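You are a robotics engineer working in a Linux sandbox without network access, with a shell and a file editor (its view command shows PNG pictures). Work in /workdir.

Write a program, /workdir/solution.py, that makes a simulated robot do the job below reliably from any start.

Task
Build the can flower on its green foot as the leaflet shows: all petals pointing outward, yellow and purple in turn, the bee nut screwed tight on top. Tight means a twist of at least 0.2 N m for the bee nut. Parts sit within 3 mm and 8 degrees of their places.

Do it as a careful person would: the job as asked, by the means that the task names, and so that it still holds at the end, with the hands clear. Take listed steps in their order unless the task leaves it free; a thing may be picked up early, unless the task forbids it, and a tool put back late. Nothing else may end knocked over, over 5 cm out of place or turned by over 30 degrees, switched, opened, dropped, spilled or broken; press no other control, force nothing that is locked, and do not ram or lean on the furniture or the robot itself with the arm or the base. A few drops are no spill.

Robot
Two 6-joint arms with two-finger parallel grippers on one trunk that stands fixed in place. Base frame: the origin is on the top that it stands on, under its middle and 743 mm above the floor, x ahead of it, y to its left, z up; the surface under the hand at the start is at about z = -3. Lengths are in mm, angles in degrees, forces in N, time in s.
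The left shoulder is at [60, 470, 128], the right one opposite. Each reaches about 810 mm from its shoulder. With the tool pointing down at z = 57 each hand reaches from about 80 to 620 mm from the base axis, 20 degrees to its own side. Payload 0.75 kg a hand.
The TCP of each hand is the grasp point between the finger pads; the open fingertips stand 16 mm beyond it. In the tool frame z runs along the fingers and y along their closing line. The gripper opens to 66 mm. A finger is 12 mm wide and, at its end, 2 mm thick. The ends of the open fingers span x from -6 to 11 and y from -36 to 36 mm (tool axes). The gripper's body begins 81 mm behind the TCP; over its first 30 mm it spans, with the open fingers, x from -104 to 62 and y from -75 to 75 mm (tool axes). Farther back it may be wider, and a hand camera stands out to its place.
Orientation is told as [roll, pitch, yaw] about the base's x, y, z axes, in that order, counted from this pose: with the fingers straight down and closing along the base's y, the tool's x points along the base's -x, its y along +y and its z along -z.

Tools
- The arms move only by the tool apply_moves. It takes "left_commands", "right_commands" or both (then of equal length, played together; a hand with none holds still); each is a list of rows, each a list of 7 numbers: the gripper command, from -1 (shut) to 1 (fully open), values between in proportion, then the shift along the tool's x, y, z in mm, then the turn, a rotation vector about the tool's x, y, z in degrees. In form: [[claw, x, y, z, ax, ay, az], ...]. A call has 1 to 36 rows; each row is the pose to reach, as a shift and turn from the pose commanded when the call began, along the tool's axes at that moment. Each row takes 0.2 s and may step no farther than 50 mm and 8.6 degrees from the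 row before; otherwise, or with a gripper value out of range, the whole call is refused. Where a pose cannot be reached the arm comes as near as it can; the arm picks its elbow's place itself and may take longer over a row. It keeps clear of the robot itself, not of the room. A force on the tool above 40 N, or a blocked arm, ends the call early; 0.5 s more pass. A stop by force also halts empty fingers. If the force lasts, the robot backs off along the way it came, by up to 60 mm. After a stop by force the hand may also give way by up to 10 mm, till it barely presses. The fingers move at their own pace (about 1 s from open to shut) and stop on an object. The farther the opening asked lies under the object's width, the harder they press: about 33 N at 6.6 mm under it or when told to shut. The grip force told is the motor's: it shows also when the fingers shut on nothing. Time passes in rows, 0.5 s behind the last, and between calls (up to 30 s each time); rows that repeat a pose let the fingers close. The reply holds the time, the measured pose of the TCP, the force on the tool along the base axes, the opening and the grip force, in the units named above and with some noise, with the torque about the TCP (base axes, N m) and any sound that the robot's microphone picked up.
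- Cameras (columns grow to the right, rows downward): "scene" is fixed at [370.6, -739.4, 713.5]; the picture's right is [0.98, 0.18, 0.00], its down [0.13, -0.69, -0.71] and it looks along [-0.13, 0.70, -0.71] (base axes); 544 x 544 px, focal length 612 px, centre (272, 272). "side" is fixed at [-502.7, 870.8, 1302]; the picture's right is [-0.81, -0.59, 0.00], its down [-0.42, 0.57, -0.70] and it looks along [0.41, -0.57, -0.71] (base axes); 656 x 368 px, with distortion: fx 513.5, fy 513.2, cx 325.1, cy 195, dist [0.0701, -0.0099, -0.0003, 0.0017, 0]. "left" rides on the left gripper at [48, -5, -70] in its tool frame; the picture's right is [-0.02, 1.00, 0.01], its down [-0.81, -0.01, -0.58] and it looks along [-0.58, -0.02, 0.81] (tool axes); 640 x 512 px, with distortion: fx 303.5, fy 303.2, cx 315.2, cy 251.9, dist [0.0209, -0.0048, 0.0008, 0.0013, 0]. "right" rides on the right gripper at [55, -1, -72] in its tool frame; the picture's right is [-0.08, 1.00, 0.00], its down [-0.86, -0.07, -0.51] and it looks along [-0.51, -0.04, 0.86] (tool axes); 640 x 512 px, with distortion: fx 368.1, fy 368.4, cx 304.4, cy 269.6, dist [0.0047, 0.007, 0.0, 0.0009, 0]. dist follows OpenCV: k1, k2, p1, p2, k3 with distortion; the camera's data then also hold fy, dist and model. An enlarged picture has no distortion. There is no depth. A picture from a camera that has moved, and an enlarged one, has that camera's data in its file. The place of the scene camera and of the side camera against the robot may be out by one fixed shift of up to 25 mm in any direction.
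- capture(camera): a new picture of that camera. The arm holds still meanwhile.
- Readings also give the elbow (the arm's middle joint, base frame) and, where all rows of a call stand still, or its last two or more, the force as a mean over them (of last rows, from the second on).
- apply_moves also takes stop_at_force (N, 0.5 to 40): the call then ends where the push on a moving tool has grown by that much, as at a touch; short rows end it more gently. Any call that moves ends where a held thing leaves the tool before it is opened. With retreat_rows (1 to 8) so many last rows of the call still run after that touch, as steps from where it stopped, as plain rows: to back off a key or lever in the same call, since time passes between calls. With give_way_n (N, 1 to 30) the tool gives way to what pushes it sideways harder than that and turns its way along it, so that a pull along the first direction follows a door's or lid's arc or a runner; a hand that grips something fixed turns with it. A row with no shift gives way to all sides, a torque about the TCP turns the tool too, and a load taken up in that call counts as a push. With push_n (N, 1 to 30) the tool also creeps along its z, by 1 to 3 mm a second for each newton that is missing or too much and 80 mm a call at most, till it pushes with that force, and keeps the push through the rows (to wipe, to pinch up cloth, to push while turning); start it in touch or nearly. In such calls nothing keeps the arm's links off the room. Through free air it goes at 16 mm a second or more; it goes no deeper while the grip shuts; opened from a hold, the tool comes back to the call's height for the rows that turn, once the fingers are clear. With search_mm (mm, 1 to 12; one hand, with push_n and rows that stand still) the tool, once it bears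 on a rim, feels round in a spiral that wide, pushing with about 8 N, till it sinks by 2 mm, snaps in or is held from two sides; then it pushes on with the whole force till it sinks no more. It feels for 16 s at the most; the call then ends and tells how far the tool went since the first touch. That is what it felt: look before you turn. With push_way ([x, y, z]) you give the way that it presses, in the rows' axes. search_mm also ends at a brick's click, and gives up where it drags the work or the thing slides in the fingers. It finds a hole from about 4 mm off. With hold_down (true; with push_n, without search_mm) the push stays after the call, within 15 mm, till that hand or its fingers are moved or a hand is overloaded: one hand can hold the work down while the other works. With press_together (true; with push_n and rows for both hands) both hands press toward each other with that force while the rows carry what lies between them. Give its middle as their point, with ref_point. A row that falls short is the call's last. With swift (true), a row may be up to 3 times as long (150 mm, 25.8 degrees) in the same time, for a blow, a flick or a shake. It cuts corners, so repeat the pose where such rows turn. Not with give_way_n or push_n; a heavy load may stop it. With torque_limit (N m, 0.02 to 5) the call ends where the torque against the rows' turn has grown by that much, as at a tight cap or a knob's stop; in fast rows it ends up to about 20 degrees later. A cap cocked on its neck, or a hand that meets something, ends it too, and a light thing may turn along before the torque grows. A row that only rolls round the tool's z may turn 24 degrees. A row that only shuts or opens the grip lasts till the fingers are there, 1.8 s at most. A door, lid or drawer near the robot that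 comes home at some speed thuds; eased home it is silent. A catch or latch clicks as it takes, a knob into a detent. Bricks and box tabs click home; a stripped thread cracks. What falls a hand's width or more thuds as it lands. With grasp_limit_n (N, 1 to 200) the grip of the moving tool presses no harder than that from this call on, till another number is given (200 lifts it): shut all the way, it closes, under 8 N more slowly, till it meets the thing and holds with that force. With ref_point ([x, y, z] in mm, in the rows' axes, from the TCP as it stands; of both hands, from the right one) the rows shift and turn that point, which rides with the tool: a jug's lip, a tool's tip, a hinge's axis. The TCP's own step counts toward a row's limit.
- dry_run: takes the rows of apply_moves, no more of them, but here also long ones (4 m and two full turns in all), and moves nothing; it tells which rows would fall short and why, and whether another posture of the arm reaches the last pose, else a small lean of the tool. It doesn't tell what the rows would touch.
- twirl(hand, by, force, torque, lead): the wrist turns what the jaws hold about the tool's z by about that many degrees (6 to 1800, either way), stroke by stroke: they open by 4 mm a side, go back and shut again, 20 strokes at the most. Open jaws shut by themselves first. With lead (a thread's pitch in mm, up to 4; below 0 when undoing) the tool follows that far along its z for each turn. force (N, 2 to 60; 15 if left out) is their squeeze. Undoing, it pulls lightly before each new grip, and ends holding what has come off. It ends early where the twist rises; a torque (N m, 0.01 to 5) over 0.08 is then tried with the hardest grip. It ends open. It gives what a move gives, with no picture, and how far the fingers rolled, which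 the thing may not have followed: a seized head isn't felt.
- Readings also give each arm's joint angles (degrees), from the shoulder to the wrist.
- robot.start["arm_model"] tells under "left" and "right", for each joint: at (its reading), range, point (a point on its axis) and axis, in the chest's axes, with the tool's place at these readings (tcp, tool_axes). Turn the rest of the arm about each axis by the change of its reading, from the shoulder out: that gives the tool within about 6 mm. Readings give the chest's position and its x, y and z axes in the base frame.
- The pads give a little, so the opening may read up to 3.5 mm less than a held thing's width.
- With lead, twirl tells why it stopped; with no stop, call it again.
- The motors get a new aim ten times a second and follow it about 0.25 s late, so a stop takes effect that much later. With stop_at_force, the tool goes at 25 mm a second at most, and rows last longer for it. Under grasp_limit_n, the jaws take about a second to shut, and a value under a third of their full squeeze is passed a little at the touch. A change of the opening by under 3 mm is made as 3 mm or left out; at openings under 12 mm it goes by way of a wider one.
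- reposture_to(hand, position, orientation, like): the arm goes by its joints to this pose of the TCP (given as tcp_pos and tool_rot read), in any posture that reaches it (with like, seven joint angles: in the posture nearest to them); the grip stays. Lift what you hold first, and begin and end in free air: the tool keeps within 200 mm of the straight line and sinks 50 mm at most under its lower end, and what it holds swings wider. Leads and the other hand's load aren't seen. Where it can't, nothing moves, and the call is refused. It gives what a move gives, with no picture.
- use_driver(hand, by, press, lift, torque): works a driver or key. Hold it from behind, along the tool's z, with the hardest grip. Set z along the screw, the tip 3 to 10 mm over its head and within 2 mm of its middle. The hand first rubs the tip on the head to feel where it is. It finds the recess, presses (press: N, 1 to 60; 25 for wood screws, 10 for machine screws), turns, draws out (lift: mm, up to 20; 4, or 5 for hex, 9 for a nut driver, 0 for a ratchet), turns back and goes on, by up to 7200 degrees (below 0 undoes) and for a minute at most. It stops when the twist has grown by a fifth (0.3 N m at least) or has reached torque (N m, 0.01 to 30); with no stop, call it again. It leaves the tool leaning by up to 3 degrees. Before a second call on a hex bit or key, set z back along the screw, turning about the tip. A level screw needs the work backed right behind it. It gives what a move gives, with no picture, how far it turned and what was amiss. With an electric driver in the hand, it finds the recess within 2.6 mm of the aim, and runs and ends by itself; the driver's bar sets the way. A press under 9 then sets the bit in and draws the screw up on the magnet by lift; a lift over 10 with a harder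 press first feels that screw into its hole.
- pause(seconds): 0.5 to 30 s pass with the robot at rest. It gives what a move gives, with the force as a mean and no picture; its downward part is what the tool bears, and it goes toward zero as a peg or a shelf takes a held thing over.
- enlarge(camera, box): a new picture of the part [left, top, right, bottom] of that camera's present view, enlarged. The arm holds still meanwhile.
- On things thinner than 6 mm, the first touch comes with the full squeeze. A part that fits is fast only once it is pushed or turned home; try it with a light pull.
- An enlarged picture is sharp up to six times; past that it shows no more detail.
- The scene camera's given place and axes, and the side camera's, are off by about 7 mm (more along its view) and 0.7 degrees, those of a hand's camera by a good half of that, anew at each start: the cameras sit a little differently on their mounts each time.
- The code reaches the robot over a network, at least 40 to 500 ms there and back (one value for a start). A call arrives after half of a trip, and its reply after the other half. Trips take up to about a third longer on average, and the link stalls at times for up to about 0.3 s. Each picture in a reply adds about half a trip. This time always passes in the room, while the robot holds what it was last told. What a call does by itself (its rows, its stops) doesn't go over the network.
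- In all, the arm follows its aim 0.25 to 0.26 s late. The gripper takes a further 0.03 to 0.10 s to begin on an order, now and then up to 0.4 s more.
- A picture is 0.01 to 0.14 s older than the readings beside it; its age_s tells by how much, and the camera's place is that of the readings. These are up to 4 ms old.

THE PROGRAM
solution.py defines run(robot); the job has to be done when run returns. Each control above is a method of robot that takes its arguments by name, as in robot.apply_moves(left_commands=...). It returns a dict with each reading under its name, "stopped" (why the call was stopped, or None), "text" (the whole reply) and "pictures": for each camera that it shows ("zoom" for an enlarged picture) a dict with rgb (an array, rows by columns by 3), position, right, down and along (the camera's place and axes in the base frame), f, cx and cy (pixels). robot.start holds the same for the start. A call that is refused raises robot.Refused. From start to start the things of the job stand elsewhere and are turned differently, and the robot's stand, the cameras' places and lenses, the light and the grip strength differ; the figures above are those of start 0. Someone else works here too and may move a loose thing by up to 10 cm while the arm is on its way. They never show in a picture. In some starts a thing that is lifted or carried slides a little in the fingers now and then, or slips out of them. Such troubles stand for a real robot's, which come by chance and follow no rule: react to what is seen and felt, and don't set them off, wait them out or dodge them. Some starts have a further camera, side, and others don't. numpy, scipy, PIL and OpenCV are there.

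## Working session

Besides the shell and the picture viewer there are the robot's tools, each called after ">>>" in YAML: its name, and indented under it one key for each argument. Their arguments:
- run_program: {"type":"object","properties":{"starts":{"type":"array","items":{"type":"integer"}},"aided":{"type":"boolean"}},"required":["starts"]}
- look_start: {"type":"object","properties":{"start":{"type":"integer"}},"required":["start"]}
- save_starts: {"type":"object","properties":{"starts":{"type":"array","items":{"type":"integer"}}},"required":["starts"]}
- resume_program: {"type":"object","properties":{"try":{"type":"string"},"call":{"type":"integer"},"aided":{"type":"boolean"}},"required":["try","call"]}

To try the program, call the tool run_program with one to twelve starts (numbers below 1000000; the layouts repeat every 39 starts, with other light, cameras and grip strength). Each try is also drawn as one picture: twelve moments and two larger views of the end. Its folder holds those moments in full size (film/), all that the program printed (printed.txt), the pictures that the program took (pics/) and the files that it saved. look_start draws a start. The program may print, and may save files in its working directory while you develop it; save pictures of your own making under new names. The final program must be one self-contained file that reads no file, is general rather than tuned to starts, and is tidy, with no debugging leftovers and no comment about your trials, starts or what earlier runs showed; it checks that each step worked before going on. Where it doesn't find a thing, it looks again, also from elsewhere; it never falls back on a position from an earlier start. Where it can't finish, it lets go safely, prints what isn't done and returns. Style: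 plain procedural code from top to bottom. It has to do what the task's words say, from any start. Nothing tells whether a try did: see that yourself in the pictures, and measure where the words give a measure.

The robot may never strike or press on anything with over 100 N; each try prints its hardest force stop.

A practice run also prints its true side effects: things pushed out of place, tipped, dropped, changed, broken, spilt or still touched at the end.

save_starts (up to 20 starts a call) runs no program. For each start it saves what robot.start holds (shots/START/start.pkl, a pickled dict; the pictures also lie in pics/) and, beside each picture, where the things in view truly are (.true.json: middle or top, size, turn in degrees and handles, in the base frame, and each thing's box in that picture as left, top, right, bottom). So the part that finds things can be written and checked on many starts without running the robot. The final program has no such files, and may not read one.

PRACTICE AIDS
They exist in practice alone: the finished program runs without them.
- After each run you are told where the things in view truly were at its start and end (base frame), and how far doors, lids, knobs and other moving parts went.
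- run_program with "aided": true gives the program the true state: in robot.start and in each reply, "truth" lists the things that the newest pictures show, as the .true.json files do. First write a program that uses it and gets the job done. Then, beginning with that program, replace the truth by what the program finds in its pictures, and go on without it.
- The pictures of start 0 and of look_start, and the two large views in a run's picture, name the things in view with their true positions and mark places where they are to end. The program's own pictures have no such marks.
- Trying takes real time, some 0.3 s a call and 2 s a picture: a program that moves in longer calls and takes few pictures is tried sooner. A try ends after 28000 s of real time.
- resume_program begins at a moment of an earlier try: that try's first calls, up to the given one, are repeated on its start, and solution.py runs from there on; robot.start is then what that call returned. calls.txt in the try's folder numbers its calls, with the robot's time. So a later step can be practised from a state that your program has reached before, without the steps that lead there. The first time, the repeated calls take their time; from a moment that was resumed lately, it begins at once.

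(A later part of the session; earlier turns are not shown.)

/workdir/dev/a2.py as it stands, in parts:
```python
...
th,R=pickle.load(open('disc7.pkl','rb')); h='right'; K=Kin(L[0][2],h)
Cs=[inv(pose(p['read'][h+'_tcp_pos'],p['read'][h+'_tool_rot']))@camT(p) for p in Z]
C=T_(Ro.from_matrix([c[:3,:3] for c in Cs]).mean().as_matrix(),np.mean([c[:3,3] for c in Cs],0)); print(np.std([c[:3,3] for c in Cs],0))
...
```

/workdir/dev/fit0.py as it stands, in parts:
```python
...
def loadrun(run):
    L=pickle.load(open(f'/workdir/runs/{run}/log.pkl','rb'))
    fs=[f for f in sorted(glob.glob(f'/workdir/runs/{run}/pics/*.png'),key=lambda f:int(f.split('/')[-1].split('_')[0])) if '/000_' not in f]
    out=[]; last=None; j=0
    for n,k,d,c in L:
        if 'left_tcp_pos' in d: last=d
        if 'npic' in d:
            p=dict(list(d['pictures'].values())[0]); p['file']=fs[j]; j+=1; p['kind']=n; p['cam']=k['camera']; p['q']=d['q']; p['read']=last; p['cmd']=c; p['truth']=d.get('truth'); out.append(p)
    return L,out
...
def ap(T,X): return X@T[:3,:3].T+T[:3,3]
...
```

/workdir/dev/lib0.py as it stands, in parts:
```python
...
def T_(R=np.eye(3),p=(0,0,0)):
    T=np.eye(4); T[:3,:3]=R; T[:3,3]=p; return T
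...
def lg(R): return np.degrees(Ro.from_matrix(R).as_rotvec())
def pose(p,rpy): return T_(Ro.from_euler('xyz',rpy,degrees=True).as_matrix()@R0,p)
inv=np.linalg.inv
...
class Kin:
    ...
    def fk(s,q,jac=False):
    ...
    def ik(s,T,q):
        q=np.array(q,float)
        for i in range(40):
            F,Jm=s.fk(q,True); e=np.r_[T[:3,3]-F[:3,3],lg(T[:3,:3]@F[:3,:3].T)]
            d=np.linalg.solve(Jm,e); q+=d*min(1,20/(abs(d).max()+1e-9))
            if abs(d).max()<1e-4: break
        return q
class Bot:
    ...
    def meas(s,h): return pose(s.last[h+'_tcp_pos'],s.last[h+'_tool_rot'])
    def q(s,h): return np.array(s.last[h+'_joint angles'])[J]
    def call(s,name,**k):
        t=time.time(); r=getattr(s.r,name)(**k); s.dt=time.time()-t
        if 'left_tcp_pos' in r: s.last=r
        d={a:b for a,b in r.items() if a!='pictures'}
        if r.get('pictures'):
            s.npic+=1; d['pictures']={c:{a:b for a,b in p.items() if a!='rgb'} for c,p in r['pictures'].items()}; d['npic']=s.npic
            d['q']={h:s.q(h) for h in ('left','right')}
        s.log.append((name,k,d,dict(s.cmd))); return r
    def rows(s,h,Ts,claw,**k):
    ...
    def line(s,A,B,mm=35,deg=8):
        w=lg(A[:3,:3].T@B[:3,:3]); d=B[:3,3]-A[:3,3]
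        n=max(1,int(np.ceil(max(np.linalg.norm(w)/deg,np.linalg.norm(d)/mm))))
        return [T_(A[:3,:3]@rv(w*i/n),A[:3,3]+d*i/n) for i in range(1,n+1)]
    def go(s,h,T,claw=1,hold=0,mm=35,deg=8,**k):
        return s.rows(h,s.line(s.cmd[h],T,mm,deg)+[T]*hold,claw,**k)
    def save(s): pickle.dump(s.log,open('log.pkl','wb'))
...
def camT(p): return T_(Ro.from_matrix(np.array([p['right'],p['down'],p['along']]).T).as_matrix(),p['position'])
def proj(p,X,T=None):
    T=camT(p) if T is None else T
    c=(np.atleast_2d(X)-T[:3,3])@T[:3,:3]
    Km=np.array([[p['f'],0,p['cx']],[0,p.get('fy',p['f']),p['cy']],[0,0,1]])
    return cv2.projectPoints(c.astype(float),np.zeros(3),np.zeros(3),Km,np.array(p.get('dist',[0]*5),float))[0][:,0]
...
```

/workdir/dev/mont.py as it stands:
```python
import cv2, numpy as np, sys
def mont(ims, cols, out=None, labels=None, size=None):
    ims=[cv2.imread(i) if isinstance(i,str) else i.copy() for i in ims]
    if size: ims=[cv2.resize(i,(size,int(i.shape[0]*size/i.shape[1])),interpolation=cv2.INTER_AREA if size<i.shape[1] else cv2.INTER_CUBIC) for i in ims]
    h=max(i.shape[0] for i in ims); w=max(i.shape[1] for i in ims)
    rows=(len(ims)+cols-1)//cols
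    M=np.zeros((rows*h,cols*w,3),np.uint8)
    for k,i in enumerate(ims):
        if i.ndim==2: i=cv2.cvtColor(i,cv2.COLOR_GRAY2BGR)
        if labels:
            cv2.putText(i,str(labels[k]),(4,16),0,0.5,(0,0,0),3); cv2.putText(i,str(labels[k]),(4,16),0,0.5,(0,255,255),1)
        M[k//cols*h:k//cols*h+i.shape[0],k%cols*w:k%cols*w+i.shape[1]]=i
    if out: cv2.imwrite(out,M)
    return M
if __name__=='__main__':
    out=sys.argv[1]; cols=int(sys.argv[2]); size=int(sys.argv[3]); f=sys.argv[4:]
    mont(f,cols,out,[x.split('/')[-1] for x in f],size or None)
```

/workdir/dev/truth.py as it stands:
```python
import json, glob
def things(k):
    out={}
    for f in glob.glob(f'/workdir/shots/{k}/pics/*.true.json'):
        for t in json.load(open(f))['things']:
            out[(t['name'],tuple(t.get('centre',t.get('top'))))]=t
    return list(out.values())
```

>>> run_program:
  starts: [1]
  aided: true

```text
start 1: the program ran to its end; ended at 124 s after 158 calls; force stops 0; side effects: none; picture: runs/009_start1/film.png
truly, at the start (base frame, mm): flower foot middle [383.0, 240.0, 73.0], turned -94.0 degrees; long stem bead middle [190.0, -42.0, 10.0], turned 39.0 degrees; pair of leaves middle [338.0, 381.0, 5.0], turned -178.0 degrees; long stem bead middle [401.0, 143.0, 10.0], turned -24.0 degrees; large slotted disc middle [282.0, 61.0, 10.0], turned 6.0 degrees; spacer bead middle [233.0, 445.0, 6.0], turned 99.0 degrees; small slotted disc middle [139.0, 231.0, 10.0], turned 94.0 degrees; domed bead middle [499.0, 371.0, 5.0], turned -84.0 degrees; large petal middle [223.0, -149.0, 1.0], turned -68.0 degrees; large petal middle [259.0, 235.0, 1.0], turned 53.0 degrees; large petal middle [86.0, 66.0, 1.0], turned -32.0 degrees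; large petal middle [489.0, -116.0, 1.0], turned 12.0 degrees; large petal middle [384.0, 33.0, 1.0], turned 45.0 degrees; large petal middle [362.0, -95.0, 1.0], turned -5.0 degrees; small petal middle [270.0, 517.0, 9.0], turned 102.0 degrees; small petal middle [405.0, 570.0, 9.0], turned 48.0 degrees
truly, at the end (base frame, mm): flower foot middle [383.0, 240.0, 73.0], turned -94.0 degrees; long stem bead middle [190.0, -42.0, 10.0], turned 39.0 degrees; pair of leaves middle [338.0, 381.0, 5.0], turned -178.0 degrees; long stem bead middle [401.0, 143.0, 10.0], turned -24.0 degrees; large slotted disc middle [282.0, 61.0, 10.0], turned 6.0 degrees; spacer bead middle [233.0, 445.0, 6.0], turned 99.0 degrees; small slotted disc middle [139.0, 231.0, 10.0], turned 94.0 degrees; domed bead middle [499.0, 371.0, 5.0], turned -84.0 degrees; large petal middle [223.0, -149.0, 1.0], turned -68.0 degrees; large petal middle [259.0, 235.0, 1.0], turned 53.0 degrees; large petal middle [86.0, 66.0, 1.0], turned -32.0 degrees; large petal middle [489.0, -116.0, 1.0], turned 12.0 degrees; large petal middle [384.0, 33.0, 1.0], turned 45.0 degrees; large petal middle [362.0, -95.0, 1.0], turned -5.0 degrees; small petal middle [270.0, 517.0, 9.0], turned 102.0 degrees; small petal middle [405.0, 570.0, 9.0], turned 48.0 degrees
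```

```bash
cd /workdir/dev && cat > a3.py <<'E'
from fit0 import *
import sys
L,P=loadrun(sys.argv[1]); h='right'; K=Kin(L[0][2],h)
def qfine(d):
    q=np.array(d[h+'_joint angles'])[J]; T=pose(d[h+'_tcp_pos'],d[h+'_tool_rot']); F,Jm=K.fk(q,True)
    e=np.r_[T[:3,3]-F[:3,3],lg(T[:3,:3]@F[:3,:3].T)]
    return q+np.linalg.solve(Jm.T@Jm+np.eye(6),Jm.T@e)
M=np.array([qfine(d) for n,k,d,c in L[2:]]); C=np.array([K.ik(c[h],M[0]) for n,k,d,c in L[2:]])
im=np.full((660,1200,3),255,np.uint8)
for j in range(6):
    x0,y0=j%3*400,j//3*330; c=C[:106,j]-C[0,j]; m=M[:106,j]-C[0,j]; sc=140/abs(c).max()
    for y,col in ((c,(200,0,0)),(m,(0,0,255))): cv2.polylines(im,[np.c_[x0+np.arange(106)*3.7,y0+200-y*sc*1.3].astype(np.int32)],0,col,1,cv2.LINE_AA)
    cv2.putText(im,'j%d max %.1f'%(j,abs(c).max()),(x0+5,y0+15),0,.5,0)
cv2.imwrite('../view/a.png',im)
for i in range(107,len(M),2): print(C[i]-M[i-1],M[i+1]-C[i],M[i+1]-M[i])
E
python3 a3.py $(ls ../runs | tail -1)
```

```text
[ 0.44 -0.12  1.07  0.98  0.03  1.03] [-0.05  0.09  0.3  -0.46 -0.44 -0.02] [ 0.05 -0.    0.01  0.    0.   -0.03]
[ 1.82  1.52 -2.32 -1.59  0.31 -0.46] [ 0.13 -0.69  0.78 -0.26 -0.22  0.28] [-0.01  0.22 -0.28 -0.12 -0.04 -0.16]
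[-5.58 -1.06 -1.59  1.06  0.34 -0.82] [ 0.01  1.14  0.26 -0.47 -0.02  0.13] [ 0.    0.01 -0.1  -0.    0.09 -0.  ]
[ 4.1   0.75  1.42  3.62 -0.16  0.87] [-0.09 -0.73 -0.12 -0.69  0.04 -0.4 ] [ 0.01  0.09  0.02 -0.02  0.01  0.1 ]
[ 0.83 -0.7  -0.8  -2.74  0.27  0.2 ] [-0.1   0.7   0.5  -0.42 -0.26 -0.2 ] [ 0.04 -0.01  0.01 -0.16 -0.    0.01]
[-2.77 -1.15  0.37  2.62  1.27  0.4 ] [-0.1   1.13 -0.4  -0.27 -0.24 -0.1 ] [-0.03  0.   -0.    0.19  0.02 -0.01]
[ 0.63 -1.01  1.81  1.7  -1.97  1.84] [ 0.04  0.97 -0.26 -0.71  0.09 -0.04] [ 0.02  0.02  0.05 -0.03 -0.02  0.11]
[ 2.96  0.39 -0.52 -2.    3.98  0.71] [ 0.1  -0.36  0.41 -0.26 -0.18 -0.1 ] [ 0.   -0.01 -0.   -0.11  0.03 -0.  ]
[ 0.58  1.16 -0.27 -1.09 -2.01 -1.86] [-0.16 -0.52  0.28 -0.24  0.05  0.06] [ 0.    0.02  0.02 -0.23 -0.24 -0.  ]
[-4.48 -0.86 -0.17  3.1  -1.82 -2.04] [ 0.02  0.85  0.18 -0.36 -0.06  0.06] [-0.    0.01  0.02  0.23 -0.11  0.  ]
[ 1.26 -3.2   1.79 -1.43  2.33  0.54] [ 0.21  0.87  0.2  -0.28 -0.62  0.2 ] [ 0.   -0.1   0.31 -0.04  0.01 -0.  ]
[ 2.82  2.87 -1.86 -2.28  0.2   1.21] [ 0.12 -0.65  0.88 -0.02 -0.37 -0.05] [ 0.    0.07 -0.18 -0.07  0.01  0.05]
[-0.99 -2.25  0.91  1.35 -0.7   0.43] [ 0.24  1.04 -0.03 -0.55  0.18 -0.2 ] [-0.02 -0.13  0.12 -0.   -0.01 -0.01]
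[-1.67  2.89 -2.42  1.58  0.24 -2.84] [ 0.14 -0.84  1.23 -0.31 -0.31  0.49] [-0.    0.08 -0.07  0.07 -0.02  0.  ]
[-2.13 -1.21 -0.64  3.2  -0.26  3.68] [ 0.16  1.03  0.63 -0.45 -0.17 -0.18] [-0.01  0.   -0.    0.11  0.01 -0.  ]
[ 1.32  0.38 -2.15 -2.6   1.67 -0.8 ] [-0.13 -0.38  0.73 -0.15 -0.3   0.11] [-0.03 -0.02 -0.01 -0.22  0.02 -0.02]
[ 0.8  -2.86 -2.09 -0.85  0.68 -0.17] [ 0.05  0.47  1.53 -0.46 -0.74  0.12] [ 0.01  0.01 -0.05 -0.05  0.03  0.  ]
[-0.54 -1.21  1.79  0.64 -1.09 -0.68] [ 0.13  0.67  0.4  -0.29 -0.46  0.01] [-0.04 -0.    0.    0.06  0.02  0.03]
[-3.26  1.52 -2.59  2.37  1.42 -0.64] [-0.07 -0.87  1.24 -0.21 -0.78 -0.06] [-0.01  0.04 -0.03  0.2  -0.01 -0.05]
[ 4.49 -0.84  1.76  1.14  2.16  1.51] [ 0.17  0.8  -0.26 -0.41 -0.47 -0.11] [-0.02 -0.02  0.05  0.04  0.07  0.04]
[-0.03  1.6  -1.76 -2.82 -1.   -2.79] [ 0.02 -0.5   0.64 -0.32 -0.1   0.41] [-0.01  0.12 -0.18 -0.    0.03 -0.01]
[-3.34 -0.38 -1.61  0.92 -1.26  1.14] [ 0.21  0.38  0.63 -0.61 -0.06 -0.16] [ 0.   -0.01 -0.03  0.08 -0.03  0.05]
[2.46 1.21 0.2  3.72 3.73 1.49] [-0.04 -0.71  0.1  -0.47 -0.89 -0.18] [-0.   -0.    0.04  0.02  0.    0.05]
[-4.05  0.57  0.43 -0.46 -0.66 -0.97] [-0.13 -0.42  0.4  -0.08 -0.51 -0.14] [ 0.    0.   -0.   -0.01  0.   -0.05]
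[ 4.16 -1.97 -3.77 -0.72 -1.26  1.19] [ 0.1   0.63  1.37 -0.08 -0.46 -0.19] [-0.01 -0.03 -0.16 -0.02 -0.04 -0.01]
```

View /workdir/view/a.png

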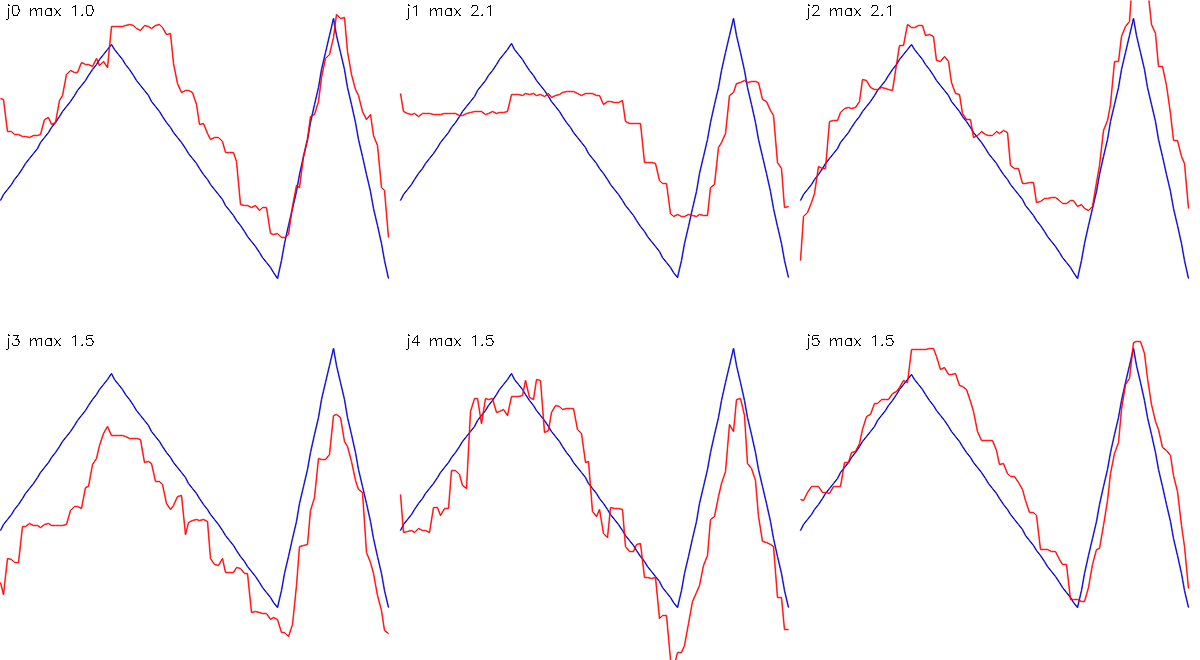

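```bash
cd /workdir && cat > solution.py <<'E'
import sys; sys.path.insert(0,'/workdir/dev')
from lib0 import *
def run(robot):
    b=Bot(robot); h='right'; K=b.kin[h]
    b.go('left',pose([330,480,230],[0,0,0]))
    P=pose([230,-10,190],[0,0,0])
    b.go(h,P); q0=K.ik(P,b.q(h))
    for i in range(25): b.go(h,P)
    for i in range(10): b.call('pause',seconds=.5)
    for i in range(40): b.go(h,P@T_(p=[0,0,.01*(i%2)]))
    for i in range(40): b.go(h,P@T_(p=[0,0,.5*(i%2)]))
    for i in range(30): b.rows(h,[P@T_(p=[0,0,-15])]*2+[P]*2,1)
    b.save()
E
```

```text
(no output)
```

>>> run_program:
  starts: [1]
  aided: true

```text
start 1: the program ran to its end; ended at 134 s after 147 calls; force stops 0; side effects: none; picture: runs/010_start1/film.png
truly, at the start (base frame, mm): flower foot middle [383.0, 240.0, 73.0], turned -94.0 degrees; long stem bead middle [190.0, -42.0, 10.0], turned 39.0 degrees; pair of leaves middle [338.0, 381.0, 5.0], turned -178.0 degrees; long stem bead middle [401.0, 143.0, 10.0], turned -24.0 degrees; large slotted disc middle [282.0, 61.0, 10.0], turned 6.0 degrees; spacer bead middle [233.0, 445.0, 6.0], turned 99.0 degrees; small slotted disc middle [139.0, 231.0, 10.0], turned 94.0 degrees; domed bead middle [499.0, 371.0, 5.0], turned -84.0 degrees; large petal middle [223.0, -149.0, 1.0], turned -68.0 degrees; large petal middle [259.0, 235.0, 1.0], turned 53.0 degrees; large petal middle [86.0, 66.0, 1.0], turned -32.0 degrees; large petal middle [489.0, -116.0, 1.0], turned 12.0 degrees; large petal middle [384.0, 33.0, 1.0], turned 45.0 degrees; large petal middle [362.0, -95.0, 1.0], turned -5.0 degrees; small petal middle [270.0, 517.0, 9.0], turned 102.0 degrees; small petal middle [405.0, 570.0, 9.0],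 turned 48.0 degrees
truly, at the end (base frame, mm): flower foot middle [383.0, 240.0, 73.0], turned -94.0 degrees; long stem bead middle [190.0, -42.0, 10.0], turned 39.0 degrees; pair of leaves middle [338.0, 381.0, 5.0], turned -178.0 degrees; long stem bead middle [401.0, 143.0, 10.0], turned -24.0 degrees; large slotted disc middle [282.0, 61.0, 10.0], turned 6.0 degrees; spacer bead middle [233.0, 445.0, 6.0], turned 99.0 degrees; small slotted disc middle [139.0, 231.0, 10.0], turned 94.0 degrees; domed bead middle [499.0, 371.0, 5.0], turned -84.0 degrees; large petal middle [223.0, -149.0, 1.0], turned -68.0 degrees; large petal middle [259.0, 235.0, 1.0], turned 53.0 degrees; large petal middle [86.0, 66.0, 1.0], turned -32.0 degrees; large petal middle [489.0, -116.0, 1.0], turned 12.0 degrees; large petal middle [384.0, 33.0, 1.0], turned 45.0 degrees; large petal middle [362.0, -95.0, 1.0], turned -5.0 degrees; small petal middle [270.0, 517.0, 9.0], turned 102.0 degrees; small petal middle [405.0, 570.0, 9.0], turned 48.0 degrees
```

```bash
cd /workdir/dev && cat > a3.py <<'E'
from fit0 import *
import sys
L,P=loadrun(sys.argv[1]); h='right'; K=Kin(L[0][2],h)
def qfine(d):
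    q=np.array(d[h+'_joint angles'])[J]; T=pose(d[h+'_tcp_pos'],d[h+'_tool_rot']); F,Jm=K.fk(q,True)
    e=np.r_[T[:3,3]-F[:3,3],lg(T[:3,:3]@F[:3,:3].T)]
    return q+np.linalg.solve(Jm.T@Jm+np.eye(6),Jm.T@e)
M=np.array([np.r_[qfine(d),np.array(d['right_tcp_pos'])/5,np.array(d['left_tcp_pos'])/5] for n,k,d,c in L[2:]]); M-=M.mean(0)
im=np.full((600,1200,3),255,np.uint8)
for j in range(12):
    x0,y0=j%3*400,j//3*150
    cv2.polylines(im,[np.c_[x0+np.arange(len(M))*390/len(M),y0+75-M[:,j]*130].astype(np.int32)],0,(0,0,255),1,cv2.LINE_AA)
    for k in (26,36,76,116): cv2.line(im,(int(x0+k*390/len(M)),y0+20),(int(x0+k*390/len(M)),y0+140),(180,180,180))
    cv2.putText(im,'%s sd %.2f'%('j0 j1 j2 j3 j4 j5 x y z lx ly lz'.split()[j],M[:,j].std()*(5 if j>5 else 1)),(x0+5,y0+15),0,.5,0)
cv2.imwrite('../view/a.png',im)
E
python3 a3.py $(ls ../runs | tail -1)
```

```text
(no output)
```

View /workdir/view/a.png

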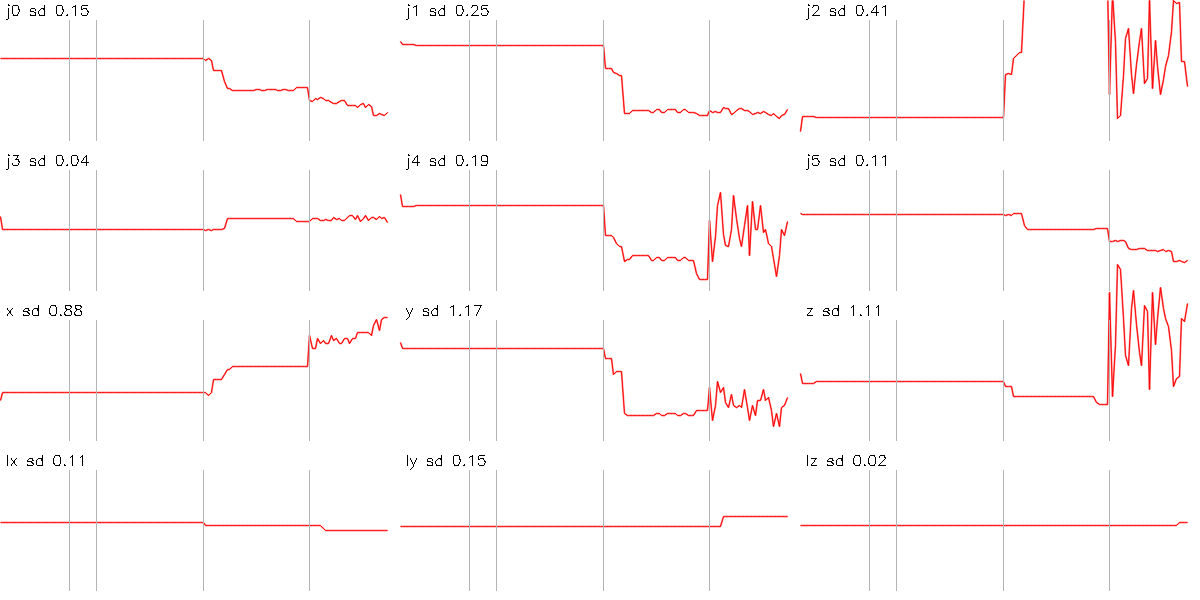

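```bash
cd /workdir
cd dev && cat > a4.py <<'E'
from fit0 import *
from truth import things
from mont import mont
o=[];ims=[]
for k in range(42):
    d=pickle.load(open(f'../shots/{k}/start.pkl','rb'))
    for h in('left','right'):
        m=d['arm_model'][h]; p=np.array(m['point']); u=p[3]-p[1]
        o.append([p[1][0],abs(p[1][1]),p[1][2],np.linalg.norm(u),np.degrees(np.arctan2(np.hypot(u[0],u[1]),u[2]))-m['at'][1],np.linalg.norm(p[5]-p[3]),np.linalg.norm(m['tcp']-p[5]),*d['chest position'],*d[h+'_tool_rot']])
    if k<39:
        x,y=np.meshgrid(np.arange(800,-100,-4.),np.arange(800,-800,-4.),indexing='ij'); X=np.c_[x.ravel(),y.ravel(),x.ravel()*0-3]; best=None
        for c in ('side','scene','left','right'):
            p=d['pictures'][c]; uv=proj(p,X).reshape(*x.shape,2).astype(np.float32); cc=ap(inv(camT(p)),X); uv[((np.hypot(cc[:,0],cc[:,1])>1.4*cc[:,2])).reshape(x.shape)]=-9
            im=cv2.remap(p['rgb'][:,:,::-1].copy(),uv,None,cv2.INTER_LINEAR)
            best=im if best is None else np.where(cv2.erode(im.max(2),np.ones((3,3)))[...,None]>85,im,best)
        ims.append(best)
o=np.array(o); print(o.mean(0),'\n',o.std(0))
mont(ims,5,'../view/a.png',list(range(39)))
far=[(round(min(np.hypot(t['centre'][0]-60,t['centre'][1]-s) for s in(470,-470))),k,t['name'],t['centre'][:2]) for k in range(39) for t in things(k)]
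print(sorted(far)[-12:],sorted(far)[:6]); print(sorted((round(np.hypot(*t['centre'][:2])),k,t['name'],t['centre'][:2]) for k in range(39) for t in things(k))[:8])
E
python3 a4.py
```

```text
[ 60.   470.     0.   305.88  11.43 300.   199.75   0.     0.01 128.02  -0.02   0.58  -0.02] 
 [0.   0.   0.   0.03 1.88 0.04 0.04 0.1  0.09 0.12 0.72 0.08 0.26]
[(599, 31, 'pair of leaves', [452.0, 17.0]), (602, 6, 'small petal', [605.0, 214.0]), (602, 15, 'pair of leaves', [470.0, -29.0]), (604, 23, 'spacer bead', [451.0, 9.0]), (607, 33, 'long stem bead', [470.0, -23.0]), (612, 13, 'pair of leaves', [469.0, 15.0]), (612, 36, 'pair of leaves', [455.0, 3.0]), (613, 24, 'pair of leaves', [453.0, 0.0]), (628, 20, 'large petal', [608.0, -164.0]), (631, 35, 'pair of leaves', [509.0, 26.0]), (633, 3, 'small petal', [671.0, 304.0]), (685, 38, 'large petal', [570.0, -13.0])] [(138, 17, 'domed bead', [60.0, 332.0]), (151, 17, 'long stem bead', [192.0, 397.0]), (157, 29, 'large petal', [199.0, -398.0]), (164, 12, 'small petal', [84.0, 308.0]), (170, 33, 'large petal', [180.0, -350.0]), (173, 36, 'large petal', [173.0, -339.0])]
[(88, 32, 'long stem bead', [14.0, -87.0]), (91, 9, 'spacer bead', [90.0, 15.0]), (92, 2, 'spacer bead', [70.0, 59.0]), (94, 8, 'large petal', [18.0, -92.0]), (106, 3, 'long stem bead', [95.0, 46.0]), (106, 12, 'large petal', [89.0, 57.0]), (108, 1, 'large petal', [86.0, 66.0]), (108, 17, 'large petal', [93.0, -55.0])]
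```

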